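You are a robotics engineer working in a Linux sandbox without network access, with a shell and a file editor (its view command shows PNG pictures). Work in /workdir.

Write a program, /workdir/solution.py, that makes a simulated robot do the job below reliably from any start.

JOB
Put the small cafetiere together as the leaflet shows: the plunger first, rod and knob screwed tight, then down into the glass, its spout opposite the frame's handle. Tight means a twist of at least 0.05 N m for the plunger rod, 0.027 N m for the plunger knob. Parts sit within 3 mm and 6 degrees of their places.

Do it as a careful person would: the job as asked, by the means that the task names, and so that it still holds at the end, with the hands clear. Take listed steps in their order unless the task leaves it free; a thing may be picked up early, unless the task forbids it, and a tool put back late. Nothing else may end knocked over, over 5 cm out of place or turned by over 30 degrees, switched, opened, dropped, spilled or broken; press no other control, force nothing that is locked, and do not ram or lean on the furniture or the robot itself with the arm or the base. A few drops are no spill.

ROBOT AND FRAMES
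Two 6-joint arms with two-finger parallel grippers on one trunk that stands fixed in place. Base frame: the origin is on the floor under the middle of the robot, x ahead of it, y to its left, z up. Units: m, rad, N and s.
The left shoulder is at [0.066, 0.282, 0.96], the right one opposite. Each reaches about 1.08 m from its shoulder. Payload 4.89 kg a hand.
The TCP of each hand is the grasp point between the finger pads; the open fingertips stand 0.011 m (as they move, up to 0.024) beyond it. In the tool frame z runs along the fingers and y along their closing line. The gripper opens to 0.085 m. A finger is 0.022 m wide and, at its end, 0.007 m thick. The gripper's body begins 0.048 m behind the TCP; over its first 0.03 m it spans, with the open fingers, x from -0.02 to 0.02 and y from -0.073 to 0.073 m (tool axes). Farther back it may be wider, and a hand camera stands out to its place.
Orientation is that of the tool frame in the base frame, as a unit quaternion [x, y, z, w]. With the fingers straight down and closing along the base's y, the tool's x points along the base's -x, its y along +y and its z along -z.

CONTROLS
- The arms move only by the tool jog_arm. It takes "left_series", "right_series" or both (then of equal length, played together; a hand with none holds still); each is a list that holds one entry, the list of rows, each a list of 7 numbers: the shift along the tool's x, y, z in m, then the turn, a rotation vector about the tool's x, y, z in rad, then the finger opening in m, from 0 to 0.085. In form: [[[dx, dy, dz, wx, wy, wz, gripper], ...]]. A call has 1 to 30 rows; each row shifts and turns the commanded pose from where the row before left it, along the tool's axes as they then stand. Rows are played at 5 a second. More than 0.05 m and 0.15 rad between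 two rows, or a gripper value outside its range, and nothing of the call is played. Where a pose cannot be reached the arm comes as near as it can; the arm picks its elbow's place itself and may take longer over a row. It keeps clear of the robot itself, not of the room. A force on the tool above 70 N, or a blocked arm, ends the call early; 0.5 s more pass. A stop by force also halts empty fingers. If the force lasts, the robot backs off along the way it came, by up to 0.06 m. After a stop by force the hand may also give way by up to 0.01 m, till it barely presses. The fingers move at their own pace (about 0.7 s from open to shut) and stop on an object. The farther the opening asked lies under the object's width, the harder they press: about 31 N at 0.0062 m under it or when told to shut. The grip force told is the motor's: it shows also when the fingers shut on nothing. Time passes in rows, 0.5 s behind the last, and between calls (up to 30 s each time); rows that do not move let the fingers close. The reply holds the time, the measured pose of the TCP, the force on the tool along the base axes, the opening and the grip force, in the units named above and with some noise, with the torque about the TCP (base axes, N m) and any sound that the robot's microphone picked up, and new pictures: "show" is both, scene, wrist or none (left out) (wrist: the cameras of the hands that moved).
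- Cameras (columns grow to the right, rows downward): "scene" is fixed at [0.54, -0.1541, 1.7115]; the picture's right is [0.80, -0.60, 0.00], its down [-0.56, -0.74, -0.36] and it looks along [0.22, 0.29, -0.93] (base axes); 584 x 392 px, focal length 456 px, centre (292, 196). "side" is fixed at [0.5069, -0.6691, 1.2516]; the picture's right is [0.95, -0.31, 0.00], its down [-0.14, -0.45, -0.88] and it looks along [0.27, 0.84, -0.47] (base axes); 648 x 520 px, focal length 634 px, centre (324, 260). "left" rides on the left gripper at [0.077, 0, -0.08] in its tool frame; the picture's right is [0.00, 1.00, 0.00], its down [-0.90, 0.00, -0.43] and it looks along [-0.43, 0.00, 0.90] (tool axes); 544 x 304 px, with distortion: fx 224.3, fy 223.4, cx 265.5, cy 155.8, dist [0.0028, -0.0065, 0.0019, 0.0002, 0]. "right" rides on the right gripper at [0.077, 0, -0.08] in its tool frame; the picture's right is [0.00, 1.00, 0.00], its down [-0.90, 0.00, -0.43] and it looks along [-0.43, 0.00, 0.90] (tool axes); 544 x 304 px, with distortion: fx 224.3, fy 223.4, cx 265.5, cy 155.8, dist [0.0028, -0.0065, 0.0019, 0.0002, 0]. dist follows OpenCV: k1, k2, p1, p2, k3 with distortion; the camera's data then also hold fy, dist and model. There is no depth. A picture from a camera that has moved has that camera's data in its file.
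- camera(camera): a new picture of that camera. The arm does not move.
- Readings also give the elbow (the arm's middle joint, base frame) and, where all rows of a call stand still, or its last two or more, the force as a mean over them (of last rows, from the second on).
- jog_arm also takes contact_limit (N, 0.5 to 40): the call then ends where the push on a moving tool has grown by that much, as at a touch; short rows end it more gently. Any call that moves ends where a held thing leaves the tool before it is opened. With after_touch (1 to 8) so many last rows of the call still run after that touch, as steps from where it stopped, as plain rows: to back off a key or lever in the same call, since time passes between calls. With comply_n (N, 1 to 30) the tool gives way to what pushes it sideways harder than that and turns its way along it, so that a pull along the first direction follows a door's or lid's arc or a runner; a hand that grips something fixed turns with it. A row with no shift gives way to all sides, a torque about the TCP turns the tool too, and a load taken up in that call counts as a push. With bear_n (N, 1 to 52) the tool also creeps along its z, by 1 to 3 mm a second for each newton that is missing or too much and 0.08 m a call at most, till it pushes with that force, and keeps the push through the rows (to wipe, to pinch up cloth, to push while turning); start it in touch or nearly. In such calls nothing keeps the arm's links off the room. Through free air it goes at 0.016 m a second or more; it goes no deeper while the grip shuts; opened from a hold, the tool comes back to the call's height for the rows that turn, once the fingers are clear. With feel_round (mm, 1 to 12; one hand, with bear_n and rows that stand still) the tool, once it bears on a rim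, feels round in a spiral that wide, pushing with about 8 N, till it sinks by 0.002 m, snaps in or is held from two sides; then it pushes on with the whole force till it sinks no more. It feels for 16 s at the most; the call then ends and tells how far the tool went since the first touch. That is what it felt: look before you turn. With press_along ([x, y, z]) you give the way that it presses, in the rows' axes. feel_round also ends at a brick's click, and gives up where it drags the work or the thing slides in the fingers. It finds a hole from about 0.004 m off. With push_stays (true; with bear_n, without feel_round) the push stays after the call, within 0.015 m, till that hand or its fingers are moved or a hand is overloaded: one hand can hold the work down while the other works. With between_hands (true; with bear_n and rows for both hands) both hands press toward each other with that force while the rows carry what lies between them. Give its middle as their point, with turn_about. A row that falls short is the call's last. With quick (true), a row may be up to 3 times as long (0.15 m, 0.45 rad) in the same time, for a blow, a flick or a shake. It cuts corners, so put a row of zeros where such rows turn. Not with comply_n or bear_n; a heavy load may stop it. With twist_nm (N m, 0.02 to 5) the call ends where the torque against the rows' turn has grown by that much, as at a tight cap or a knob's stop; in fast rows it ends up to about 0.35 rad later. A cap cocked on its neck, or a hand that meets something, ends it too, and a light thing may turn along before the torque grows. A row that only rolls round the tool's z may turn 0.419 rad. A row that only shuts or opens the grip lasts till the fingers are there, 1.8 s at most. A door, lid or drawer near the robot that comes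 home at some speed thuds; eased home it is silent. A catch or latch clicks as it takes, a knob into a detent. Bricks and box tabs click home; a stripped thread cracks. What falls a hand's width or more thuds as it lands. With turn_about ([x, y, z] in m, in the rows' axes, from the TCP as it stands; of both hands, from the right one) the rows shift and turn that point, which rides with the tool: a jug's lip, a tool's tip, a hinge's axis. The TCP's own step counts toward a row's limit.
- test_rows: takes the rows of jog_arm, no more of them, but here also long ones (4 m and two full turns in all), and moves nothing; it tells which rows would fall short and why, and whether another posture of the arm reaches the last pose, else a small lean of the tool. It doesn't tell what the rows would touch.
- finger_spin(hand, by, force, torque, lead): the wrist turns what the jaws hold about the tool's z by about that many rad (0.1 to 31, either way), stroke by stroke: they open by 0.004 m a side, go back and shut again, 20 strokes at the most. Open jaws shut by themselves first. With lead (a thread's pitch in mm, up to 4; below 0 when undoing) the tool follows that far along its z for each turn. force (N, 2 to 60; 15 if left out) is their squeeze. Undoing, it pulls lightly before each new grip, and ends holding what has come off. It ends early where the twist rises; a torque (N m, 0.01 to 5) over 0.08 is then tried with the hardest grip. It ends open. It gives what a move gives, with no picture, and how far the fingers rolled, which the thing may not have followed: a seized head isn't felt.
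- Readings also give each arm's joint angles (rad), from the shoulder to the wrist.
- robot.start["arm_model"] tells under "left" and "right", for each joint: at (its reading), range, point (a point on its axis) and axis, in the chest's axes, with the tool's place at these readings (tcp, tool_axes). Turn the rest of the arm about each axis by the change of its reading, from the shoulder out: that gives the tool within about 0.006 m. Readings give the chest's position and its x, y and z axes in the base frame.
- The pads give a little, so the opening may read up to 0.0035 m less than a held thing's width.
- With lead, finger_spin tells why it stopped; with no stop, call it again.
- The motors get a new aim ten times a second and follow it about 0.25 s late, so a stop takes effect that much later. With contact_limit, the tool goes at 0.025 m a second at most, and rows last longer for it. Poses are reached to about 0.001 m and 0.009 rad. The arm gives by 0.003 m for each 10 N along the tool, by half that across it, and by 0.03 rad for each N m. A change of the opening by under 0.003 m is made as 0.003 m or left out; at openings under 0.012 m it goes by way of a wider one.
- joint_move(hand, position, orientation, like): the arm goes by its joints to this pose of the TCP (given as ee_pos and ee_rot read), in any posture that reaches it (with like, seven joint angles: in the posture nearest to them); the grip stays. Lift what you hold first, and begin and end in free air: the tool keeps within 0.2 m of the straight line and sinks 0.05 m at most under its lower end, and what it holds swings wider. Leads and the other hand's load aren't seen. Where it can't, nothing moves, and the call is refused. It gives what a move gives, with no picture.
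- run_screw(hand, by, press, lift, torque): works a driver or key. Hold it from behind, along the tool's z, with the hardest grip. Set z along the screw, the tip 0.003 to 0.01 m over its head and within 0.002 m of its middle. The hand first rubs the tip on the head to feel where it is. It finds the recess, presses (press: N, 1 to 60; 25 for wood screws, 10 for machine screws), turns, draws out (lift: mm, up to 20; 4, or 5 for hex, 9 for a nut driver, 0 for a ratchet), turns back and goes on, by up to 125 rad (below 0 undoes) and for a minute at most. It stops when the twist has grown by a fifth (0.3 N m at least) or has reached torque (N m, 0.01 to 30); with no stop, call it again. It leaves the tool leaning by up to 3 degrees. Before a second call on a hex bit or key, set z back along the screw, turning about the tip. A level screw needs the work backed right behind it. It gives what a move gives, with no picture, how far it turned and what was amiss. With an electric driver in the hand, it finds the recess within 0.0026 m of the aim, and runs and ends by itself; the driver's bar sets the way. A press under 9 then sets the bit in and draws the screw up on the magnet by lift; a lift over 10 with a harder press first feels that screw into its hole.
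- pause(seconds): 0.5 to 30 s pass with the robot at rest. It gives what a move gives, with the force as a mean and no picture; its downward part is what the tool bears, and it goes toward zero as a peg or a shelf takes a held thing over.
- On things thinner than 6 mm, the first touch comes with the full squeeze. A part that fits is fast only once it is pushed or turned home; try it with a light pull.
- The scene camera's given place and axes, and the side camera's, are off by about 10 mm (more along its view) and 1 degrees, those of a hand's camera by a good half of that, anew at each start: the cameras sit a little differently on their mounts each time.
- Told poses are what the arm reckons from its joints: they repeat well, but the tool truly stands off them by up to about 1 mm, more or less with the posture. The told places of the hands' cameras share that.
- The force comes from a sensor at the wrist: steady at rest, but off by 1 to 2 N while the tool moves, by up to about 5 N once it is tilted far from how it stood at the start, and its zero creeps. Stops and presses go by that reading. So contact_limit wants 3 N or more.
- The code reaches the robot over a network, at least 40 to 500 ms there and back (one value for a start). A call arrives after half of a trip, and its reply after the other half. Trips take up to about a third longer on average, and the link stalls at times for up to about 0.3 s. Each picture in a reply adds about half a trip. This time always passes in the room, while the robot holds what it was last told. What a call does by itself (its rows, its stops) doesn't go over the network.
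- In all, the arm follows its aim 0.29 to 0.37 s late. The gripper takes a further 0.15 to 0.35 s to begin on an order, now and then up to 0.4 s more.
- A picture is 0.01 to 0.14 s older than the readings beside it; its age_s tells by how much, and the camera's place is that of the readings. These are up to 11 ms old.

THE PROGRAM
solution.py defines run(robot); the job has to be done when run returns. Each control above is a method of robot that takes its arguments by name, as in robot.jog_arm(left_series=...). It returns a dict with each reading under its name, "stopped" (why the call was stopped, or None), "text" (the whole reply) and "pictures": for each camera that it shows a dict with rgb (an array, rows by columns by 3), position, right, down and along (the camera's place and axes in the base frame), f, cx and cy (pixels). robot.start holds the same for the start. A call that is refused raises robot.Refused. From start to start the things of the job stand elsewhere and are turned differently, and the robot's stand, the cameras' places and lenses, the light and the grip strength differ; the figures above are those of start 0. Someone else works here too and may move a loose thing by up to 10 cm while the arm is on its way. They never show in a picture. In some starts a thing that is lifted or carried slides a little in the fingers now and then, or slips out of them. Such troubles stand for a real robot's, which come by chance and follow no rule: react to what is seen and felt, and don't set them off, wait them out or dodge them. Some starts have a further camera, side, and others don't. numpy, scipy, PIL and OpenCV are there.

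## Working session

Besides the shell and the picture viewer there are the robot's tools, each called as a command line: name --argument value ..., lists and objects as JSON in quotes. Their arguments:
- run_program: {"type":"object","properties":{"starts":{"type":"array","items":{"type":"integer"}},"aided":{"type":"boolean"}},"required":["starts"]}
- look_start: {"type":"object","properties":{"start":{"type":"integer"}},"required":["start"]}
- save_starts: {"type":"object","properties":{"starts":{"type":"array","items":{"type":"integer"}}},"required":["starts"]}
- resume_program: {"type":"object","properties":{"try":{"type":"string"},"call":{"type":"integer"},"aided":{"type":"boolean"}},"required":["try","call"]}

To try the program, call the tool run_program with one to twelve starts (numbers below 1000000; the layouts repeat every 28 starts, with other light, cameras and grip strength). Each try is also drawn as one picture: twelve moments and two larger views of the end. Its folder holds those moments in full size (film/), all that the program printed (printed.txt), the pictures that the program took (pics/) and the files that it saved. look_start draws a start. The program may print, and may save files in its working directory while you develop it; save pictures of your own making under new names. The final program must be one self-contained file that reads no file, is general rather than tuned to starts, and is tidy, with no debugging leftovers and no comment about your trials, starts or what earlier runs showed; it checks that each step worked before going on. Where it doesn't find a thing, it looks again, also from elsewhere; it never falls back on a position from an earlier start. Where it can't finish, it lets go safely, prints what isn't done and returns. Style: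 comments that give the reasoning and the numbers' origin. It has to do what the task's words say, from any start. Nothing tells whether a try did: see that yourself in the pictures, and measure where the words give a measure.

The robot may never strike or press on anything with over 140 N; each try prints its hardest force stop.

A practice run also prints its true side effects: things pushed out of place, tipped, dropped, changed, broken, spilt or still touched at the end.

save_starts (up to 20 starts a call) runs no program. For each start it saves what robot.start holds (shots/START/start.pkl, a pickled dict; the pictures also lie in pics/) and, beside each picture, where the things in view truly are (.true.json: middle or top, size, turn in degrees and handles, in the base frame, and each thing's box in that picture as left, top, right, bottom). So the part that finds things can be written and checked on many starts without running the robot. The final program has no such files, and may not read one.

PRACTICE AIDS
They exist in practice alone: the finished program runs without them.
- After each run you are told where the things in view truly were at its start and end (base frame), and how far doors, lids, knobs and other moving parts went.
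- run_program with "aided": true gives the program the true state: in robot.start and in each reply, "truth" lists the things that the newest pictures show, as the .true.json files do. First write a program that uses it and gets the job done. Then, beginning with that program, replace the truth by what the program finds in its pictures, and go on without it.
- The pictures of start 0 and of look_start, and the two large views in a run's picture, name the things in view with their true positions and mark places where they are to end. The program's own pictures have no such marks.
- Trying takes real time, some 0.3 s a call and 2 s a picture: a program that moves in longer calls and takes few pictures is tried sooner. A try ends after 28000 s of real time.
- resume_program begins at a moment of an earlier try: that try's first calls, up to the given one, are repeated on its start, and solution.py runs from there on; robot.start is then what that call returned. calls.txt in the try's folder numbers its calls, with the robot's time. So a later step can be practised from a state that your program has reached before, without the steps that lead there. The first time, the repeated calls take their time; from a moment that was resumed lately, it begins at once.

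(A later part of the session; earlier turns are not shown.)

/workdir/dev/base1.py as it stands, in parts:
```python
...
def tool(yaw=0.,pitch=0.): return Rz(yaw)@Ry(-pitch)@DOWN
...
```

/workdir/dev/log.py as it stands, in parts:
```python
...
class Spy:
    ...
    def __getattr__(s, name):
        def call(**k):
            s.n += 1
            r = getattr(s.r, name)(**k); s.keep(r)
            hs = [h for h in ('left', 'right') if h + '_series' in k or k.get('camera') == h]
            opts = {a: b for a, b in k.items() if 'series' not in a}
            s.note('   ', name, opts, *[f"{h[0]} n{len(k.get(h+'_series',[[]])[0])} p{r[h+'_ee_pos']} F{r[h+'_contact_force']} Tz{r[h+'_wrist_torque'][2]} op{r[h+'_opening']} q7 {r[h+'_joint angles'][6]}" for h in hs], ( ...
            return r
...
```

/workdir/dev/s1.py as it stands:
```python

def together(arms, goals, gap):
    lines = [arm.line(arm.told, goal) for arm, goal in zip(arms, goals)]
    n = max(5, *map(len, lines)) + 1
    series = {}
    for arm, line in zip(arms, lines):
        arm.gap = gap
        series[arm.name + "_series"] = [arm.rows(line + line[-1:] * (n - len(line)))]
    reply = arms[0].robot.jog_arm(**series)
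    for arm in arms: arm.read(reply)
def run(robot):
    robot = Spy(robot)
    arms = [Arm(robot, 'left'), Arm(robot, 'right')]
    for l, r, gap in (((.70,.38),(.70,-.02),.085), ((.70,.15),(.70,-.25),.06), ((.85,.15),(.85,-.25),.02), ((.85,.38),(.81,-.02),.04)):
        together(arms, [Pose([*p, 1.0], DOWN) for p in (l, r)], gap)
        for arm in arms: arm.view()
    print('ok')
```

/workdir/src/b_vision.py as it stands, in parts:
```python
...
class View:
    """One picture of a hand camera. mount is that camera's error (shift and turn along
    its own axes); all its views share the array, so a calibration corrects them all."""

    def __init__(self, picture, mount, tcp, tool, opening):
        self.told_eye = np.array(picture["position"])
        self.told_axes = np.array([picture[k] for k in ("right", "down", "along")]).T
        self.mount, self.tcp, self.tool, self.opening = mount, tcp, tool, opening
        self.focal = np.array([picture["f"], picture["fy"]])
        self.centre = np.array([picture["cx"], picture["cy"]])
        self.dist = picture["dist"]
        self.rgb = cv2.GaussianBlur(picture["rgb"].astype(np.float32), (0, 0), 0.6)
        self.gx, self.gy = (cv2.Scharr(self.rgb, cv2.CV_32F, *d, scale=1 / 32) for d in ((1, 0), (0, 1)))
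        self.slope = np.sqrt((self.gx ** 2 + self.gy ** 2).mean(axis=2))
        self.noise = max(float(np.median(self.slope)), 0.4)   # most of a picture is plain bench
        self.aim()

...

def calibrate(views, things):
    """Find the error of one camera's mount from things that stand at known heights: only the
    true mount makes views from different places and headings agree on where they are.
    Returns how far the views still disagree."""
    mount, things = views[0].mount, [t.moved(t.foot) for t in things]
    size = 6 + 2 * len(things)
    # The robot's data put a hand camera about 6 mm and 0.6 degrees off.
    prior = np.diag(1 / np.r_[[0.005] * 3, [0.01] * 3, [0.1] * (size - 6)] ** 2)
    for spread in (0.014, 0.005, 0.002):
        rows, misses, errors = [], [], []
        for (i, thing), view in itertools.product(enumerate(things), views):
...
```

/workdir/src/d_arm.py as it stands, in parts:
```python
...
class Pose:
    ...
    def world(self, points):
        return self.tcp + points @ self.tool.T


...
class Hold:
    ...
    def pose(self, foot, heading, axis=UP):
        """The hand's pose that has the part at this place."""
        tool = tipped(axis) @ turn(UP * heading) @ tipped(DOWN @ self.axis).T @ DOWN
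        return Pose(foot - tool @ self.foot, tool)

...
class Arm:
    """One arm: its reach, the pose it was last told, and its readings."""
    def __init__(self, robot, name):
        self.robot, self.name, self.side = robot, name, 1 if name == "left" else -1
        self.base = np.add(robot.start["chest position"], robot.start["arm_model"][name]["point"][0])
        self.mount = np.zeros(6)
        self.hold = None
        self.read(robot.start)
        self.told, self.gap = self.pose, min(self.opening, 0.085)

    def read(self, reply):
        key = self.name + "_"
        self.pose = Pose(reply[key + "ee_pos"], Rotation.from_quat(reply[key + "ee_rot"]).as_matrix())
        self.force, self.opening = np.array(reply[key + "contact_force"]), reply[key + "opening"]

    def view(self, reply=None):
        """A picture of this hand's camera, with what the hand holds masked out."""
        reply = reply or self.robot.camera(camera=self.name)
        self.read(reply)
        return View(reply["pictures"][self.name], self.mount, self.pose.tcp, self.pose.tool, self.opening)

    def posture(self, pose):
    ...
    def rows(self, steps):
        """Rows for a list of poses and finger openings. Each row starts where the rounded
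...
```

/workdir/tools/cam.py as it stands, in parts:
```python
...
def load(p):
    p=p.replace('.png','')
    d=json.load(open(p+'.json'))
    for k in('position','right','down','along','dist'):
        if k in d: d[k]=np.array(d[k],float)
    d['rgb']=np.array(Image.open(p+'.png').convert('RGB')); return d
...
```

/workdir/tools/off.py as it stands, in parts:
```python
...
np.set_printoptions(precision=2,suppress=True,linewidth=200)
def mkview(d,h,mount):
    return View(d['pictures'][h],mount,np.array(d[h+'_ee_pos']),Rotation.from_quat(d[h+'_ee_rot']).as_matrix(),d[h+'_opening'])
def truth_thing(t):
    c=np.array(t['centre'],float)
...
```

run_program --starts '[0,1,2,3,4,5,6,7,8,9,10,11]' --aided true

```text
start 0: the program crashed; ended at 2 s after 2 calls; force stops 0; side effects: none; picture: runs/014_start0/film.png
truly, at the start (base frame, m): cafetiere frame middle [0.76, 0.047, 0.785], turned 63.0 degrees; cafetiere glass middle [0.909, 0.203, 0.805], turned 132.0 degrees; cross plate middle [0.74, 0.239, 0.753], turned 58.0 degrees; fine filter middle [0.751, -0.164, 0.769], turned 87.0 degrees; coarse filter middle [0.747, -0.246, 0.769], turned 87.0 degrees; spiral plate middle [0.755, -0.082, 0.771], turned 87.0 degrees; lid strainer middle [0.934, 0.037, 0.752], turned -27.0 degrees; domed lid middle [0.846, -0.111, 0.769], turned -2.0 degrees; plunger rod middle [0.827, -0.252, 0.818], turned 87.0 degrees; plunger knob middle [0.722, 0.378, 0.751], turned -76.0 degrees; drying rack middle [0.789, -0.166, 0.758], turned -93.0 degrees; ring burr middle [0.72, -0.44, 0.752], turned 90.0 degrees
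truly, at the end (base frame, m): cafetiere frame middle [0.76, 0.047, 0.785], turned 63.0 degrees; cafetiere glass middle [0.909, 0.203, 0.805], turned 132.0 degrees; cross plate middle [0.74, 0.239, 0.753], turned 58.0 degrees; fine filter middle [0.751, -0.164, 0.769], turned 87.0 degrees; coarse filter middle [0.747, -0.246, 0.769], turned 87.0 degrees; spiral plate middle [0.755, -0.082, 0.771], turned 87.0 degrees; lid strainer middle [0.934, 0.037, 0.752], turned -27.0 degrees; domed lid middle [0.846, -0.111, 0.769], turned -2.0 degrees; plunger rod middle [0.827, -0.252, 0.818], turned 87.0 degrees; plunger knob middle [0.722, 0.378, 0.751], turned -76.0 degrees; drying rack middle [0.789, -0.166, 0.758], turned -93.0 degrees
Traceback (most recent call last):
  File "solution.py", line 664, in run
    for arm in arms: arm.view()
                     ~~~~~~~~^^
  File "solution.py", line 541, in view
    reply = reply or self.robot.camera(camera=self.name)
                     ~~~~~~~~~~~~~~~~~^^^^^^^^^^^^^^^^^^
  File "solution.py", line 646, in call
    s.note('   ', name, opts, *[f"{h[0]} n{len(k.get(h+'_series',[[]])[0])} p{r[h+'_ee_pos']} F{r[h+'_contact_force']} Tz{r[h+'_wrist_torque'][2]} op{r[h+'_opening']} q7 {r[h+'_joint angles'][6]}" for h in hs], (r.get('stopped') or '')[:90], {a: b for a, b in r.items() if 'sound' in a} or '')
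                                                                              ~^^^^^^^^^^^^^
KeyError: 'left_ee_pos'

start 1: the program crashed; ended at 3 s after 2 calls; force stops 0; side effects: none; picture: runs/014_start1/film.png
truly, at the start (base frame, m): cafetiere frame middle [0.797, 0.268, 0.785], turned -151.0 degrees; cafetiere glass middle [0.849, 0.148, 0.805], turned 9.0 degrees; cross plate middle [1.005, -0.002, 0.753], turned -86.0 degrees; fine filter middle [0.783, -0.126, 0.769], turned 74.0 degrees; coarse filter middle [0.761, -0.205, 0.769], turned 74.0 degrees; spiral plate middle [0.805, -0.047, 0.771], turned 74.0 degrees; lid strainer middle [0.887, -0.11, 0.77], turned 119.0 degrees; domed lid middle [1.016, -0.263, 0.752], turned -87.0 degrees; plunger rod middle [0.837, -0.23, 0.818], turned 74.0 degrees; plunger knob middle [0.849, 0.037, 0.751], turned 51.0 degrees
truly, at the end (base frame, m): cafetiere frame middle [0.797, 0.268, 0.785], turned -151.0 degrees; cafetiere glass middle [0.849, 0.148, 0.805], turned 9.0 degrees; cross plate middle [1.005, -0.002, 0.753], turned -86.0 degrees; fine filter middle [0.783, -0.126, 0.769], turned 74.0 degrees; coarse filter middle [0.761, -0.205, 0.769], turned 74.0 degrees; spiral plate middle [0.805, -0.047, 0.771], turned 74.0 degrees; lid strainer middle [0.887, -0.11, 0.77], turned 119.0 degrees; domed lid middle [1.016, -0.263, 0.752], turned -87.0 degrees; plunger rod middle [0.837, -0.23, 0.818], turned 74.0 degrees; plunger knob middle [0.849, 0.037, 0.751], turned 51.0 degrees; drying rack middle [0.82, -0.137, 0.758], turned -106.0 degrees
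Traceback (most recent call last):
  File "solution.py", line 664, in run
    for arm in arms: arm.view()
                     ~~~~~~~~^^
  File "solution.py", line 541, in view
    reply = reply or self.robot.camera(camera=self.name)
                     ~~~~~~~~~~~~~~~~~^^^^^^^^^^^^^^^^^^
  File "solution.py", line 646, in call
    s.note('   ', name, opts, *[f"{h[0]} n{len(k.get(h+'_series',[[]])[0])} p{r[h+'_ee_pos']} F{r[h+'_contact_force']} Tz{r[h+'_wrist_torque'][2]} op{r[h+'_opening']} q7 {r[h+'_joint angles'][6]}" for h in hs], (r.get('stopped') or '')[:90], {a: b for a, b in r.items() if 'sound' in a} or '')
                                                                              ~^^^^^^^^^^^^^
KeyError: 'left_ee_pos'

start 2: the program crashed; ended at 3 s after 2 calls; force stops 0; side effects: none; picture: runs/014_start2/film.png
truly, at the start (base frame, m): cafetiere frame middle [0.874, 0.229, 0.785], turned -47.0 degrees; cafetiere glass middle [0.883, 0.376, 0.805], turned -48.0 degrees; cross plate middle [0.647, -0.116, 0.753], turned -91.0 degrees; fine filter middle [0.733, -0.117, 0.769], turned 92.0 degrees; coarse filter middle [0.735, -0.199, 0.769], turned 92.0 degrees; spiral plate middle [0.731, -0.035, 0.771], turned 92.0 degrees; lid strainer middle [0.931, -0.029, 0.752], turned 65.0 degrees; domed lid middle [0.919, -0.136, 0.752], turned 77.0 degrees; plunger rod middle [0.815, -0.199, 0.818], turned 92.0 degrees; plunger knob middle [0.711, 0.144, 0.751], turned -62.0 degrees; ring burr middle [0.72, -0.44, 0.752], turned 90.0 degrees; grounds drawer middle [0.721, -0.54, 0.76], turned -90.0 degrees; crank knob middle [0.82, -0.43, 0.757], turned 90.0 degrees; drying rack middle [0.771, -0.116, 0.758], turned -88.0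 degrees
truly, at the end (base frame, m): cafetiere frame middle [0.874, 0.229, 0.785], turned -47.0 degrees; cafetiere glass middle [0.883, 0.376, 0.805], turned -48.0 degrees; cross plate middle [0.647, -0.116, 0.753], turned -91.0 degrees; fine filter middle [0.733, -0.117, 0.769], turned 92.0 degrees; coarse filter middle [0.735, -0.199, 0.769], turned 92.0 degrees; spiral plate middle [0.731, -0.035, 0.771], turned 92.0 degrees; lid strainer middle [0.931, -0.029, 0.752], turned 65.0 degrees; domed lid middle [0.919, -0.136, 0.752], turned 77.0 degrees; plunger rod middle [0.815, -0.199, 0.818], turned 92.0 degrees; plunger knob middle [0.711, 0.144, 0.751], turned -62.0 degrees; drying rack middle [0.771, -0.116, 0.758], turned -88.0 degrees
Traceback (most recent call last):
  File "solution.py", line 664, in run
    for arm in arms: arm.view()
                     ~~~~~~~~^^
  File "solution.py", line 541, in view
    reply = reply or self.robot.camera(camera=self.name)
                     ~~~~~~~~~~~~~~~~~^^^^^^^^^^^^^^^^^^
  File "solution.py", line 646, in call
    s.note('   ', name, opts, *[f"{h[0]} n{len(k.get(h+'_series',[[]])[0])} p{r[h+'_ee_pos']} F{r[h+'_contact_force']} Tz{r[h+'_wrist_torque'][2]} op{r[h+'_opening']} q7 {r[h+'_joint angles'][6]}" for h in hs], (r.get('stopped') or '')[:90], {a: b for a, b in r.items() if 'sound' in a} or '')
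                                                                              ~^^^^^^^^^^^^^
KeyError: 'left_ee_pos'

start 3: the program crashed; ended at 3 s after 2 calls; force stops 0; side effects: none; picture: runs/014_start3/film.png
truly, at the start (base frame, m): cafetiere frame middle [0.703, 0.278, 0.785], turned 83.0 degrees; cafetiere glass middle [0.827, 0.269, 0.805], turned 155.0 degrees; cross plate middle [0.836, 0.148, 0.753], turned 166.0 degrees; fine filter middle [0.742, -0.075, 0.769], turned 90.0 degrees; coarse filter middle [0.742, -0.157, 0.769], turned 90.0 degrees; spiral plate middle [0.742, 0.007, 0.771], turned 90.0 degrees; lid strainer middle [0.65, -0.134, 0.752], turned -57.0 degrees; domed lid middle [0.907, -0.128, 0.752], turned -87.0 degrees; plunger rod middle [0.822, -0.16, 0.818], turned 90.0 degrees; plunger knob middle [0.85, 0.356, 0.751], turned -149.0 degrees; drying rack middle [0.78, -0.075, 0.758], turned -90.0 degrees; ring burr middle [0.72, -0.39, 0.752], turned 90.0 degrees
truly, at the end (base frame, m): cafetiere frame middle [0.703, 0.278, 0.785], turned 83.0 degrees; cafetiere glass middle [0.827, 0.269, 0.805], turned 155.0 degrees; cross plate middle [0.836, 0.148, 0.753], turned 166.0 degrees; fine filter middle [0.742, -0.075, 0.769], turned 90.0 degrees; coarse filter middle [0.742, -0.157, 0.769], turned 90.0 degrees; spiral plate middle [0.742, 0.007, 0.771], turned 90.0 degrees; lid strainer middle [0.65, -0.134, 0.752], turned -57.0 degrees; domed lid middle [0.907, -0.128, 0.752], turned -87.0 degrees; plunger rod middle [0.822, -0.16, 0.818], turned 90.0 degrees; plunger knob middle [0.85, 0.356, 0.751], turned -149.0 degrees; drying rack middle [0.78, -0.075, 0.758], turned -90.0 degrees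; leaflet middle [1.05, 0.222, 0.873], turned -90.0 degrees; ring burr middle [0.72, -0.39, 0.752], turned 90.0 degrees; crank knob middle [0.82, -0.38, 0.757], turned 90.0 degrees
Traceback (most recent call last):
  File "solution.py", line 664, in run
    for arm in arms: arm.view()
                     ~~~~~~~~^^
  File "solution.py", line 541, in view
    reply = reply or self.robot.camera(camera=self.name)
                     ~~~~~~~~~~~~~~~~~^^^^^^^^^^^^^^^^^^
  File "solution.py", line 646, in call
    s.note('   ', name, opts, *[f"{h[0]} n{len(k.get(h+'_series',[[]])[0])} p{r[h+'_ee_pos']} F{r[h+'_contact_force']} Tz{r[h+'_wrist_torque'][2]} op{r[h+'_opening']} q7 {r[h+'_joint angles'][6]}" for h in hs], (r.get('stopped') or '')[:90], {a: b for a, b in r.items() if 'sound' in a} or '')
                                                                              ~^^^^^^^^^^^^^
KeyError: 'left_ee_pos'

start 4: the program crashed; ended at 3 s after 2 calls; force stops 0; side effects: none; picture: runs/014_start4/film.png
truly, at the start (base frame, m): cafetiere frame middle [0.824, 0.264, 0.785], turned -3.0 degrees; cafetiere glass middle [0.724, 0.102, 0.805], turned 106.0 degrees; cross plate middle [0.673, 0.298, 0.753], turned 43.0 degrees; fine filter middle [0.791, -0.139, 0.769], turned 92.0 degrees; coarse filter middle [0.794, -0.221, 0.769], turned 92.0 degrees; spiral plate middle [0.789, -0.057, 0.771], turned 92.0 degrees; lid strainer middle [0.691, -0.143, 0.752], turned -67.0 degrees; domed lid middle [0.977, -0.15, 0.752], turned 133.0 degrees; plunger rod middle [0.874, -0.222, 0.818], turned 92.0 degrees; plunger knob middle [0.927, 0.173, 0.751], turned 174.0 degrees
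truly, at the end (base frame, m): cafetiere frame middle [0.824, 0.264, 0.785], turned -3.0 degrees; cafetiere glass middle [0.724, 0.102, 0.805], turned 106.0 degrees; cross plate middle [0.673, 0.298, 0.753], turned 43.0 degrees; fine filter middle [0.791, -0.139, 0.769], turned 92.0 degrees; coarse filter middle [0.794, -0.221, 0.769], turned 92.0 degrees; spiral plate middle [0.789, -0.057, 0.771], turned 92.0 degrees; lid strainer middle [0.691, -0.143, 0.752], turned -67.0 degrees; domed lid middle [0.977, -0.15, 0.752], turned 133.0 degrees; plunger rod middle [0.874, -0.222, 0.818], turned 92.0 degrees; plunger knob middle [0.927, 0.173, 0.751], turned 174.0 degrees; drying rack middle [0.829, -0.138, 0.758], turned -88.0 degrees
Traceback (most recent call last):
  File "solution.py", line 664, in run
    for arm in arms: arm.view()
                     ~~~~~~~~^^
  File "solution.py", line 541, in view
    reply = reply or self.robot.camera(camera=self.name)
                     ~~~~~~~~~~~~~~~~~^^^^^^^^^^^^^^^^^^
  File "solution.py", line 646, in call
    s.note('   ', name, opts, *[f"{h[0]} n{len(k.get(h+'_series',[[]])[0])} p{r[h+'_ee_pos']} F{r[h+'_contact_force']} Tz{r[h+'_wrist_torque'][2]} op{r[h+'_opening']} q7 {r[h+'_joint angles'][6]}" for h in hs], (r.get('stopped') or '')[:90], {a: b for a, b in r.items() if 'sound' in a} or '')
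                                                                              ~^^^^^^^^^^^^^
KeyError: 'left_ee_pos'

start 5: the program crashed; ended at 3 s after 2 calls; force stops 0; side effects: none; picture: runs/014_start5/film.png
truly, at the start (base frame, m): cafetiere frame middle [0.754, 0.275, 0.785], turned -166.0 degrees; cafetiere glass middle [0.893, 0.436, 0.805], turned -6.0 degrees; cross plate middle [0.911, 0.173, 0.753], turned -87.0 degrees; fine filter middle [0.74, -0.073, 0.769], turned 74.0 degrees; coarse filter middle [0.717, -0.152, 0.769], turned 74.0 degrees; spiral plate middle [0.763, 0.005, 0.771], turned 74.0 degrees; lid strainer middle [0.966, 0.014, 0.752], turned -30.0 degrees; domed lid middle [0.865, -0.171, 0.76], turned 157.0 degrees; plunger rod middle [0.792, -0.178, 0.818], turned 74.0 degrees; plunger knob middle [0.809, 0.14, 0.751], turned -154.0 degrees; drying rack middle [0.776, -0.084, 0.758], turned -106.0 degrees; ring burr middle [0.77, -0.39, 0.752], turned 90.0 degrees; crank knob middle [0.87, -0.38, 0.757], turned 90.0 degrees; grounds drawer middle [0.771, -0.49, 0.76], turned -90.0 degrees; bean hopper middle [0.93, -0.48, 0.763], turned 90.0 degrees
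truly, at the end (base frame, m): cafetiere frame middle [0.754, 0.275, 0.785], turned -166.0 degrees; cafetiere glass middle [0.893, 0.436, 0.805], turned -6.0 degrees; cross plate middle [0.911, 0.173, 0.753], turned -87.0 degrees; fine filter middle [0.74, -0.073, 0.769], turned 74.0 degrees; coarse filter middle [0.717, -0.152, 0.769], turned 74.0 degrees; spiral plate middle [0.763, 0.005, 0.771], turned 74.0 degrees; lid strainer middle [0.966, 0.014, 0.752], turned -30.0 degrees; domed lid middle [0.865, -0.171, 0.76], turned 157.0 degrees; plunger rod middle [0.792, -0.178, 0.818], turned 74.0 degrees; plunger knob middle [0.809, 0.14, 0.751], turned -154.0 degrees; drying rack middle [0.776, -0.084, 0.758], turned -106.0 degrees
Traceback (most recent call last):
  File "solution.py", line 664, in run
    for arm in arms: arm.view()
                     ~~~~~~~~^^
  File "solution.py", line 541, in view
    reply = reply or self.robot.camera(camera=self.name)
                     ~~~~~~~~~~~~~~~~~^^^^^^^^^^^^^^^^^^
  File "solution.py", line 646, in call
    s.note('   ', name, opts, *[f"{h[0]} n{len(k.get(h+'_series',[[]])[0])} p{r[h+'_ee_pos']} F{r[h+'_contact_force']} Tz{r[h+'_wrist_torque'][2]} op{r[h+'_opening']} q7 {r[h+'_joint angles'][6]}" for h in hs], (r.get('stopped') or '')[:90], {a: b for a, b in r.items() if 'sound' in a} or '')
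                                                                              ~^^^^^^^^^^^^^
KeyError: 'left_ee_pos'

start 6: the program crashed; ended at 2 s after 2 calls; force stops 0; side effects: none; picture: runs/014_start6/film.png
truly, at the start (base frame, m): cafetiere frame middle [0.805, 0.485, 0.785], turned 92.0 degrees; cafetiere glass middle [0.676, 0.499, 0.805], turned 178.0 degrees; cross plate middle [0.673, 0.162, 0.753], turned -106.0 degrees; fine filter middle [0.742, -0.025, 0.769], turned 90.0 degrees; coarse filter middle [0.742, -0.107, 0.769], turned 90.0 degrees; spiral plate middle [0.742, 0.057, 0.771], turned 90.0 degrees; lid strainer middle [0.91, 0.146, 0.752], turned -77.0 degrees; domed lid middle [0.798, -0.203, 0.752], turned -155.0 degrees; plunger rod middle [0.822, -0.11, 0.818], turned 90.0 degrees; plunger knob middle [0.651, 0.333, 0.751], turned 161.0 degrees; drying rack middle [0.78, -0.025, 0.758], turned -90.0 degrees; ring burr middle [0.72, -0.34, 0.752], turned 90.0 degrees; crank knob middle [0.82, -0.33, 0.757], turned 90.0 degrees
truly, at the end (base frame, m): cafetiere frame middle [0.805, 0.485, 0.785], turned 92.0 degrees; cafetiere glass middle [0.676, 0.499, 0.805], turned 178.0 degrees; cross plate middle [0.673, 0.162, 0.753], turned -106.0 degrees; fine filter middle [0.742, -0.025, 0.769], turned 90.0 degrees; coarse filter middle [0.742, -0.107, 0.769], turned 90.0 degrees; spiral plate middle [0.742, 0.057, 0.771], turned 90.0 degrees; lid strainer middle [0.91, 0.146, 0.752], turned -77.0 degrees; domed lid middle [0.798, -0.203, 0.752], turned -155.0 degrees; plunger rod middle [0.822, -0.11, 0.818], turned 90.0 degrees; plunger knob middle [0.651, 0.333, 0.751], turned 161.0 degrees;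 drying rack middle [0.78, -0.025, 0.758], turned -90.0 degrees; ring burr middle [0.72, -0.34, 0.752], turned 90.0 degrees; crank knob middle [0.82, -0.33, 0.757], turned 90.0 degrees
Traceback (most recent call last):
  File "solution.py", line 664, in run
    for arm in arms: arm.view()
                     ~~~~~~~~^^
  File "solution.py", line 541, in view
    reply = reply or self.robot.camera(camera=self.name)
                     ~~~~~~~~~~~~~~~~~^^^^^^^^^^^^^^^^^^
  File "solution.py", line 646, in call
    s.note('   ', name, opts, *[f"{h[0]} n{len(k.get(h+'_series',[[]])[0])} p{r[h+'_ee_pos']} F{r[h+'_contact_force']} Tz{r[h+'_wrist_torque'][2]} op{r[h+'_opening']} q7 {r[h+'_joint angles'][6]}" for h in hs], (r.get('stopped') or '')[:90], {a: b for a, b in r.items() if 'sound' in a} or '')
                                                                              ~^^^^^^^^^^^^^
KeyError: 'left_ee_pos'

start 7: the program crashed; ended at 3 s after 2 calls; force stops 0; side effects: none; picture: runs/014_start7/film.png
truly, at the start (base frame, m): cafetiere frame middle [0.832, 0.212, 0.785], turned -69.0 degrees; cafetiere glass middle [0.786, 0.407, 0.805], turned 44.0 degrees; cross plate middle [0.686, 0.099, 0.753], turned -105.0 degrees; fine filter middle [0.793, -0.108, 0.769], turned 60.0 degrees; coarse filter middle [0.751, -0.179, 0.769], turned 60.0 degrees; spiral plate middle [0.835, -0.038, 0.771], turned 60.0 degrees; lid strainer middle [0.634, -0.014, 0.752], turned 88.0 degrees; domed lid middle [0.648, -0.186, 0.752], turned -89.0 degrees; plunger rod middle [0.819, -0.222, 0.818], turned 60.0 degrees; plunger knob middle [0.691, 0.264, 0.751], turned 63.0 degrees; ring burr middle [0.72, -0.39, 0.752], turned 90.0 degrees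; grounds drawer middle [0.721, -0.49, 0.76], turned -90.0 degrees
truly, at the end (base frame, m): cafetiere frame middle [0.832, 0.212, 0.785], turned -69.0 degrees; cafetiere glass middle [0.786, 0.407, 0.805], turned 44.0 degrees; cross plate middle [0.686, 0.099, 0.753], turned -105.0 degrees; fine filter middle [0.793, -0.108, 0.769], turned 60.0 degrees; coarse filter middle [0.751, -0.179, 0.769], turned 60.0 degrees; spiral plate middle [0.835, -0.038, 0.771], turned 60.0 degrees; lid strainer middle [0.634, -0.014, 0.752], turned 88.0 degrees; domed lid middle [0.648, -0.186, 0.752], turned -89.0 degrees; plunger rod middle [0.819, -0.222, 0.818], turned 60.0 degrees; plunger knob middle [0.691, 0.264, 0.751], turned 63.0 degrees; drying rack middle [0.826, -0.128, 0.758], turned -120.0 degrees; ring burr middle [0.72, -0.39, 0.752], turned 90.0 degrees; crank knob middle [0.82, -0.38, 0.757], turned 90.0 degrees
Traceback (most recent call last):
  File "solution.py", line 664, in run
    for arm in arms: arm.view()
                     ~~~~~~~~^^
  File "solution.py", line 541, in view
    reply = reply or self.robot.camera(camera=self.name)
                     ~~~~~~~~~~~~~~~~~^^^^^^^^^^^^^^^^^^
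  File "solution.py", line 646, in call
    s.note('   ', name, opts, *[f"{h[0]} n{len(k.get(h+'_series',[[]])[0])} p{r[h+'_ee_pos']} F{r[h+'_contact_force']} Tz{r[h+'_wrist_torque'][2]} op{r[h+'_opening']} q7 {r[h+'_joint angles'][6]}" for h in hs], (r.get('stopped') or '')[:90], {a: b for a, b in r.items() if 'sound' in a} or '')
                                                                              ~^^^^^^^^^^^^^
KeyError: 'left_ee_pos'

start 8: the program crashed; ended at 3 s after 2 calls; force stops 0; side effects: none; picture: runs/014_start8/film.png
truly, at the start (base frame, m): cafetiere frame middle [0.78, 0.137, 0.785], turned -32.0 degrees; cafetiere glass middle [0.899, 0.319, 0.805], turned -23.0 degrees; cross plate middle [0.739, 0.359, 0.753], turned 108.0 degrees; fine filter middle [0.744, -0.125, 0.769], turned 89.0 degrees; coarse filter middle [0.743, -0.207, 0.769], turned 89.0 degrees; spiral plate middle [0.744, -0.043, 0.771], turned 89.0 degrees; lid strainer middle [0.632, 0.146, 0.752], turned 175.0 degrees; domed lid middle [0.927, 0.068, 0.752], turned -43.0 degrees; plunger rod middle [0.823, -0.211, 0.818], turned 89.0 degrees; plunger knob middle [0.66, 0.024, 0.751], turned 87.0 degrees; drying rack middle [0.782, -0.126, 0.758], turned -91.0 degrees; ring burr middle [0.72, -0.39, 0.752], turned 90.0 degrees; crank knob middle [0.82, -0.38, 0.757], turned 90.0 degrees; grounds drawer middle [0.721, -0.49, 0.76], turned -90.0 degrees
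truly, at the end (base frame, m): cafetiere frame middle [0.78, 0.137, 0.785], turned -32.0 degrees; cafetiere glass middle [0.899, 0.319, 0.805], turned -23.0 degrees; cross plate middle [0.739, 0.359, 0.753], turned 108.0 degrees; fine filter middle [0.744, -0.125, 0.769], turned 89.0 degrees; coarse filter middle [0.743, -0.207, 0.769], turned 89.0 degrees; spiral plate middle [0.744, -0.043, 0.771], turned 89.0 degrees; lid strainer middle [0.632, 0.146, 0.752], turned 175.0 degrees; domed lid middle [0.927, 0.068, 0.752], turned -43.0 degrees; plunger rod middle [0.823, -0.211, 0.818], turned 89.0 degrees; plunger knob middle [0.66, 0.024, 0.751], turned 87.0 degrees; drying rack middle [0.782, -0.126, 0.758], turned -91.0 degrees; ring burr middle [0.72, -0.39, 0.752], turned 90.0 degrees; crank knob middle [0.82, -0.38, 0.757], turned 90.0 degrees
Traceback (most recent call last):
  File "solution.py", line 664, in run
    for arm in arms: arm.view()
                     ~~~~~~~~^^
  File "solution.py", line 541, in view
    reply = reply or self.robot.camera(camera=self.name)
                     ~~~~~~~~~~~~~~~~~^^^^^^^^^^^^^^^^^^
  File "solution.py", line 646, in call
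    s.note('   ', name, opts, *[f"{h[0]} n{len(k.get(h+'_series',[[]])[0])} p{r[h+'_ee_pos']} F{r[h+'_contact_force']} Tz{r[h+'_wrist_torque'][2]} op{r[h+'_opening']} q7 {r[h+'_joint angles'][6]}" for h in hs], (r.get('stopped') or '')[:90], {a: b for a, b in r.items() if 'sound' in a} or '')
                                                                              ~^^^^^^^^^^^^^
KeyError: 'left_ee_pos'

start 9: the program crashed; ended at 3 s after 2 calls; force stops 0; side effects: none; picture: runs/014_start9/film.png
truly, at the start (base frame, m): cafetiere frame middle [0.865, 0.32, 0.785], turned 81.0 degrees; cafetiere glass middle [0.751, 0.369, 0.805], turned 65.0 degrees; cross plate middle [0.773, 0.137, 0.753], turned -91.0 degrees; fine filter middle [0.788, -0.228, 0.769], turned 92.0 degrees; coarse filter middle [0.791, -0.31, 0.769], turned 92.0 degrees; spiral plate middle [0.785, -0.146, 0.771], turned 92.0 degrees; lid strainer middle [0.971, -0.175, 0.752], turned -64.0 degrees; domed lid middle [0.951, -0.364, 0.752], turned -113.0 degrees; plunger rod middle [0.871, -0.31, 0.818], turned 92.0 degrees; plunger knob middle [0.733, 0.217, 0.751], turned 127.0 degrees; drying rack middle [0.826, -0.226, 0.758], turned -88.0 degrees; ring burr middle [0.77, -0.49, 0.752], turned 90.0 degrees; crank knob middle [0.87, -0.48, 0.757], turned 90.0 degrees
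truly, at the end (base frame, m): cafetiere frame middle [0.865, 0.32, 0.785], turned 81.0 degrees; cafetiere glass middle [0.751, 0.369, 0.805], turned 65.0 degrees; cross plate middle [0.773, 0.137, 0.753], turned -91.0 degrees; fine filter middle [0.788, -0.228, 0.769], turned 92.0 degrees; coarse filter middle [0.791, -0.31, 0.769], turned 92.0 degrees; spiral plate middle [0.785, -0.146, 0.771], turned 92.0 degrees; lid strainer middle [0.971, -0.175, 0.752], turned -64.0 degrees; domed lid middle [0.951, -0.364, 0.752], turned -113.0 degrees; plunger rod middle [0.871, -0.31, 0.818], turned 92.0 degrees; plunger knob middle [0.733, 0.217, 0.751], turned 127.0 degrees; drying rack middle [0.826, -0.226, 0.758], turned -88.0 degrees
Traceback (most recent call last):
  File "solution.py", line 664, in run
    for arm in arms: arm.view()
                     ~~~~~~~~^^
  File "solution.py", line 541, in view
    reply = reply or self.robot.camera(camera=self.name)
                     ~~~~~~~~~~~~~~~~~^^^^^^^^^^^^^^^^^^
  File "solution.py", line 646, in call
    s.note('   ', name, opts, *[f"{h[0]} n{len(k.get(h+'_series',[[]])[0])} p{r[h+'_ee_pos']} F{r[h+'_contact_force']} Tz{r[h+'_wrist_torque'][2]} op{r[h+'_opening']} q7 {r[h+'_joint angles'][6]}" for h in hs], (r.get('stopped') or '')[:90], {a: b for a, b in r.items() if 'sound' in a} or '')
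                                                                              ~^^^^^^^^^^^^^
KeyError: 'left_ee_pos'

start 10: the program crashed; ended at 3 s after 2 calls; force stops 0; side effects: none; picture: runs/014_start10/film.png
truly, at the start (base frame, m): cafetiere frame middle [0.718, 0.184, 0.785], turned 84.0 degrees; cafetiere glass middle [0.851, 0.491, 0.805], turned -19.0 degrees; cross plate middle [0.909, 0.226, 0.753], turned 87.0 degrees; fine filter middle [0.76, -0.115, 0.769], turned 84.0 degrees; coarse filter middle [0.751, -0.197, 0.769], turned 84.0 degrees; spiral plate middle [0.769, -0.034, 0.771], turned 84.0 degrees; lid strainer middle [0.977, 0.11, 0.752], turned -43.0 degrees; domed lid middle [0.798, -0.306, 0.752], turned 165.0 degrees; plunger rod middle [0.83, -0.208, 0.818], turned 84.0 degrees; plunger knob middle [0.903, 0.334, 0.751], turned -78.0 degrees; drying rack middle [0.798, -0.119, 0.758], turned -96.0 degrees
truly, at the end (base frame, m): cafetiere frame middle [0.718, 0.184, 0.785], turned 84.0 degrees; cafetiere glass middle [0.851, 0.491, 0.805], turned -19.0 degrees; cross plate middle [0.909, 0.226, 0.753], turned 87.0 degrees; fine filter middle [0.76, -0.115, 0.769], turned 84.0 degrees; coarse filter middle [0.751, -0.197, 0.769], turned 84.0 degrees; spiral plate middle [0.769, -0.034, 0.771], turned 84.0 degrees; lid strainer middle [0.977, 0.11, 0.752], turned -43.0 degrees; domed lid middle [0.798, -0.306, 0.752], turned 165.0 degrees; plunger rod middle [0.83, -0.208, 0.818], turned 84.0 degrees; plunger knob middle [0.903, 0.334, 0.751], turned -78.0 degrees; drying rack middle [0.798, -0.119, 0.758], turned -96.0 degrees
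Traceback (most recent call last):
  File "solution.py", line 664, in run
    for arm in arms: arm.view()
                     ~~~~~~~~^^
  File "solution.py", line 541, in view
    reply = reply or self.robot.camera(camera=self.name)
                     ~~~~~~~~~~~~~~~~~^^^^^^^^^^^^^^^^^^
  File "solution.py", line 646, in call
    s.note('   ', name, opts, *[f"{h[0]} n{len(k.get(h+'_series',[[]])[0])} p{r[h+'_ee_pos']} F{r[h+'_contact_force']} Tz{r[h+'_wrist_torque'][2]} op{r[h+'_opening']} q7 {r[h+'_joint angles'][6]}" for h in hs], (r.get('stopped') or '')[:90], {a: b for a, b in r.items() if 'sound' in a} or '')
                                                                              ~^^^^^^^^^^^^^
KeyError: 'left_ee_pos'

start 11: the program crashed; ended at 3 s after 2 calls; force stops 0; side effects: none; picture: runs/014_start11/film.png
truly, at the start (base frame, m): cafetiere frame middle [0.818, 0.257, 0.785], turned -176.0 degrees; cafetiere glass middle [0.751, 0.078, 0.805], turned -149.0 degrees; cross plate middle [0.933, -0.023, 0.753], turned -170.0 degrees; fine filter middle [0.751, -0.141, 0.769], turned 90.0 degrees; coarse filter middle [0.752, -0.223, 0.769], turned 90.0 degrees; spiral plate middle [0.751, -0.059, 0.771], turned 90.0 degrees; lid strainer middle [0.921, 0.098, 0.752], turned 79.0 degrees; domed lid middle [0.657, -0.028, 0.752], turned 104.0 degrees; plunger rod middle [0.832, -0.226, 0.818], turned 90.0 degrees; plunger knob middle [0.619, 0.217, 0.751], turned 42.0 degrees; ring burr middle [0.72, -0.44, 0.752], turned 90.0 degrees; crank knob middle [0.82, -0.43, 0.757], turned 90.0 degrees; drying rack middle [0.789, -0.141, 0.758], turned -90.0 degrees; grounds drawer middle [0.721, -0.54, 0.76], turned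 -90.0 degrees
truly, at the end (base frame, m): cafetiere frame middle [0.818, 0.257, 0.785], turned -176.0 degrees; cafetiere glass middle [0.751, 0.078, 0.805], turned -149.0 degrees; cross plate middle [0.933, -0.023, 0.753], turned -170.0 degrees; fine filter middle [0.751, -0.141, 0.769], turned 90.0 degrees; coarse filter middle [0.752, -0.223, 0.769], turned 90.0 degrees; spiral plate middle [0.751, -0.059, 0.771], turned 90.0 degrees; lid strainer middle [0.921, 0.098, 0.752], turned 79.0 degrees; domed lid middle [0.657, -0.028, 0.752], turned 104.0 degrees; plunger rod middle [0.832, -0.226, 0.818], turned 90.0 degrees; plunger knob middle [0.619, 0.217, 0.751], turned 42.0 degrees; drying rack middle [0.789, -0.141, 0.758], turned -90.0 degrees; leaflet middle [1.105, 0.07, 0.873], turned -96.0 degrees
Traceback (most recent call last):
  File "solution.py", line 664, in run
    for arm in arms: arm.view()
                     ~~~~~~~~^^
  File "solution.py", line 541, in view
    reply = reply or self.robot.camera(camera=self.name)
                     ~~~~~~~~~~~~~~~~~^^^^^^^^^^^^^^^^^^
  File "solution.py", line 646, in call
    s.note('   ', name, opts, *[f"{h[0]} n{len(k.get(h+'_series',[[]])[0])} p{r[h+'_ee_pos']} F{r[h+'_contact_force']} Tz{r[h+'_wrist_torque'][2]} op{r[h+'_opening']} q7 {r[h+'_joint angles'][6]}" for h in hs], (r.get('stopped') or '')[:90], {a: b for a, b in r.items() if 'sound' in a} or '')
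                                                                              ~^^^^^^^^^^^^^
KeyError: 'left_ee_pos'
```

```bash
cd /workdir
python - <<'E'
exec(open('tools/off.py').read())
np.set_printoptions(precision=4)
for s in (0,1,2,3):
    d=pickle.load(open(f'shots/{s}/start.pkl','rb'))
    for h in('left','right'):
        p=d['pictures'][h]; R=Rotation.from_quat(d[h+'_ee_rot']).as_matrix()
        print(s,h,d[h+'_ee_rot'],(np.array(p['position'])-d[h+'_ee_pos'])@R,np.array(p['along'])@R,np.array(p['right'])@R,p['f'],p['cx'])
print([k for k in d]); print([k for k in p])
E
```

```text
0 left [0.0, 1.0, 0.0, 0.0] [ 0.077  -0.0003 -0.0793] [-0.4311 -0.0014  0.9023] [-0.0007  1.      0.0012] 224.3 265.5
0 right [0.0, 1.0, 0.0, 0.0] [ 0.078   0.     -0.0795] [-0.4307 -0.0015  0.9025] [-0.0011  1.      0.0011] 224.3 265.5
1 left [0.0, 1.0, 0.0, 0.0] [ 0.0764  0.     -0.0795] [-0.4297  0.0007  0.903 ] [ 0.0012  1.     -0.0002] 224.3 265.5
1 right [0.0, 1.0, 0.0, -0.001] [ 0.0774 -0.0009 -0.0795] [-0.4309  0.0006  0.9024] [ 0.0011  1.     -0.0001] 224.3 265.5
2 left [0.0, 1.0, 0.0, 0.001] [ 0.0762  0.0002 -0.0778] [-0.4306  0.0004  0.9026] [ 0.0005  1.     -0.0001] 224.3 265.5
2 right [0.0, 1.0, 0.0, 0.0] [ 0.0763 -0.001  -0.0792] [-0.4314  0.      0.9022] [0.0002 1.     0.    ] 224.3 265.5
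3 left [0.0, 1.0, 0.0, 0.0] [ 0.0771 -0.0004 -0.0791] [-0.4318 -0.0004  0.902 ] [-0.0002  1.      0.0003] 224.3 265.5
3 right [0.0, 1.0, 0.001, 0.001] [ 0.0774  0.0011 -0.0791] [-0.4309 -0.0015  0.9024] [-0.0003  1.      0.0015] 224.3 265.5
['stopped', 'text', 'time', 'left_ee_pos', 'left_ee_rot', 'left_contact_force', 'left_wrist_torque', 'left_opening', 'left_grasp_force', 'left_joint angles', 'left_elbow', 'right_ee_pos', 'right_ee_rot', 'right_contact_force', 'right_wrist_torque', 'right_opening', 'right_grasp_force', 'right_joint angles', 'right_elbow', 'chest position', 'chest axes', 'pictures', 'arm_model']
['position', 'right', 'down', 'along', 'f', 'cx', 'cy', 'fy', 'dist', 'model', 'age_s', 'rgb']
```

```bash
cd /workdir && python - <<'E'
exec(open('tools/off.py').read())
np.set_printoptions(precision=4)
for s in (5,13):
    D=[pickle.load(open(f'shots/{s}/start.pkl','rb'))]+[pickle.load(open(f,'rb')) for f in sorted(glob.glob(f'runs/009_start{s}/v*.pkl'))]
    for d in D:
        h='left'; p=d['pictures'][h]; R=Rotation.from_quat(d[h+'_ee_rot']).as_matrix()
        print(s,h,(np.array(p['position'])-d[h+'_ee_pos'])@R,np.array(p['along'])@R,np.array(p['right'])@R,d[h+'_opening'])
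E
```

```text
5 left [ 0.0772  0.0002 -0.0789] [-0.4306  0.0001  0.9025] [ 0.      1.     -0.0002] 0.0852
5 left [ 0.0775  0.0004 -0.0791] [-0.4307 -0.0004  0.9025] [0.0008 1.     0.0009] 0.0852
5 left [ 0.0773  0.0002 -0.0793] [-0.4307  0.0005  0.9024] [ 0.0001  1.     -0.0006] 0.0852
5 left [ 0.0773 -0.0001 -0.0791] [-0.4318 -0.0007  0.902 ] [0.0008 1.     0.0011] 0.03
5 left [ 0.0771  0.0006 -0.0789] [-0.4307 -0.0007  0.9024] [0.     1.     0.0009] 0.03
5 left [ 0.0767  0.0007 -0.079 ] [-0.4304 -0.0011  0.9025] [-0.0016  1.      0.0005] 0.06
5 left [ 0.0772 -0.0005 -0.0788] [-0.431   0.0007  0.9023] [ 0.0013  1.     -0.0002] 0.06
13 left [ 0.0782  0.0002 -0.0788] [-0.4323 -0.001   0.9017] [-0.0001  1.      0.0011] 0.0852
13 left [ 0.0781  0.0002 -0.0786] [-0.4309 -0.0018  0.9024] [-0.0016  1.      0.0012] 0.0852
13 left [ 0.078  -0.     -0.0787] [-0.4308 -0.0017  0.9024] [-0.0006  1.      0.0016] 0.0852
13 left [ 0.0778  0.0002 -0.0787] [-0.4323 -0.0018  0.9018] [-0.0017  1.      0.0011] 0.0297
13 left [ 0.0778  0.0001 -0.0789] [-0.4302 -0.0015  0.9027] [0.     1.     0.0017] 0.0297
13 left [ 0.0775  0.0009 -0.079 ] [-0.4294 -0.0025  0.9031] [-0.002   1.      0.0019] 0.0609
13 left [ 0.0781 -0.0003 -0.0789] [-0.4322  0.0008  0.9018] [-0.0008  1.     -0.0012] 0.0609
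```

```bash
cd /workdir && python - <<'E'
import re
p='src/b_vision.py'; s=open(p).read()
s=s.replace('''    """One picture of a hand camera. mount is that camera's error (shift and turn along
    its own axes); all its views share the array, so a calibration corrects them all."""

    def __init__(self, picture, mount, tcp, tool, opening):
        self.told_eye = np.array(picture["position"])
        self.told_axes = np.array([picture[k] for k in ("right", "down", "along")]).T
        self.mount, self.tcp, self.tool, self.opening = mount, tcp, tool, opening
''','''    """One picture of an arm's camera. mount is that camera's error (shift and turn along
    its own axes); all its views share the array, so a calibration corrects them all."""

    def __init__(self, picture, arm):
        self.mount, self.tcp, self.tool, self.opening = arm.mount, arm.pose.tcp, arm.pose.tool, arm.opening
        self.told_eye, self.told_axes = arm.pose.world(arm.eye), self.tool @ arm.eye_axes
''')
s=s[:s.index('\n\ndef calibrate(views, things)')]
open(p,'w').write(s)
p='src/d_arm.py'; s=open(p).read()
s=s.replace('''        self.mount = np.zeros(6)
        self.hold = None
        self.read(robot.start)
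        self.told, self.gap = self.pose, min(self.opening, 0.085)
''','''        self.read(robot.start)
        self.told, self.gap, self.hold = self.pose, min(self.opening, 0.085), None
        picture = robot.start["pictures"][name]
        self.eye = (picture["position"] - self.pose.tcp) @ self.pose.tool
        self.eye_axes = self.pose.tool.T @ np.array([picture[k] for k in ("right", "down", "along")]).T
        self.mount = np.zeros(6)
''')
s=s.replace('''        """A picture of this hand's camera, with what the hand holds masked out."""
        reply = reply or self.robot.camera(camera=self.name)
        self.read(reply)
        return View(reply["pictures"][self.name], self.mount, self.pose.tcp, self.pose.tool, self.opening)
''','''        """A picture of this hand's camera; a still row brings the readings that go with it."""
        reply = reply or self.robot.jog_arm(**{self.name + "_series": [self.rows([self.gap])]}, show="wrist")
        self.read(reply)
        return View(reply["pictures"][self.name], self)
''')
open(p,'w').write(s)
p='dev/s1.py'; s=open(p).read()
s=s.replace("jog_arm(**series)","jog_arm(**series, show='wrist')").replace("        for arm in arms: arm.view()\n","").replace("+ 1\n","+ 2\n")
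open(p,'w').write(s)
p='dev/log.py'; s=open(p).read()
s=s.replace(" or k.get('camera') == h","")
open(p,'w').write(s)
p='tools/off.py'; s=open(p).read()
s=s.replace('''def mkview(d,h,mount):
    return View(d['pictures'][h],mount,np.array(d[h+'_ee_pos']),Rotation.from_quat(d[h+'_ee_rot']).as_matrix(),d[h+'_opening'])
''','''class FakeRobot:
    def __init__(s,d): s.start=d
def load(run):
    """-> arms, [(call number, reply)]"""
    D=[(int(f[-7:-4]),pickle.load(open(f,'rb'))) for f in sorted(glob.glob(run+'/v*.pkl'))]
    return {h:Arm(FakeRobot(D[0][1]),h) for h in('left','right')},D
def truths(D):
    T={}
    for _,d in D: T.update({t['name']:t for t in d.get('truth',[])})
    return T
''')
open(p,'w').write(s)
E
cat src/a_*.py src/b_*.py src/d_*.py dev/log.py dev/s1.py > solution.py; python -c "import solution"; rm -rf runs/014*
```

```text
(no output)
```

run_program --starts '[0]' --aided true

```text
start 0: the program ran to its end; ended at 10 s after 4 calls; force stops 0; side effects: none; picture: runs/015_start0/film.png
truly, at the start (base frame, m): cafetiere frame middle [0.76, 0.047, 0.785], turned 63.0 degrees; cafetiere glass middle [0.909, 0.203, 0.805], turned 132.0 degrees; cross plate middle [0.74, 0.239, 0.753], turned 58.0 degrees; fine filter middle [0.751, -0.164, 0.769], turned 87.0 degrees; coarse filter middle [0.747, -0.246, 0.769], turned 87.0 degrees; spiral plate middle [0.755, -0.082, 0.771], turned 87.0 degrees; lid strainer middle [0.934, 0.037, 0.752], turned -27.0 degrees; domed lid middle [0.846, -0.111, 0.769], turned -2.0 degrees; plunger rod middle [0.827, -0.252, 0.818], turned 87.0 degrees; plunger knob middle [0.722, 0.378, 0.751], turned -76.0 degrees; drying rack middle [0.789, -0.166, 0.758], turned -93.0 degrees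; ring burr middle [0.72, -0.44, 0.752], turned 90.0 degrees
truly, at the end (base frame, m): cafetiere frame middle [0.76, 0.047, 0.785], turned 63.0 degrees; cafetiere glass middle [0.909, 0.203, 0.805], turned 132.0 degrees; cross plate middle [0.74, 0.239, 0.753], turned 58.0 degrees; fine filter middle [0.751, -0.164, 0.769], turned 87.0 degrees; coarse filter middle [0.747, -0.246, 0.769], turned 87.0 degrees; spiral plate middle [0.755, -0.082, 0.771], turned 87.0 degrees; lid strainer middle [0.934, 0.037, 0.752], turned -27.0 degrees; domed lid middle [0.846, -0.111, 0.769], turned -2.0 degrees; plunger rod middle [0.827, -0.252, 0.818], turned 87.0 degrees; plunger knob middle [0.722, 0.378, 0.751], turned -76.0 degrees; drying rack middle [0.789, -0.166, 0.758], turned -93.0 degrees; leaflet middle [1.115, 0.124, 0.873], turned -93.0 degrees
ok
```

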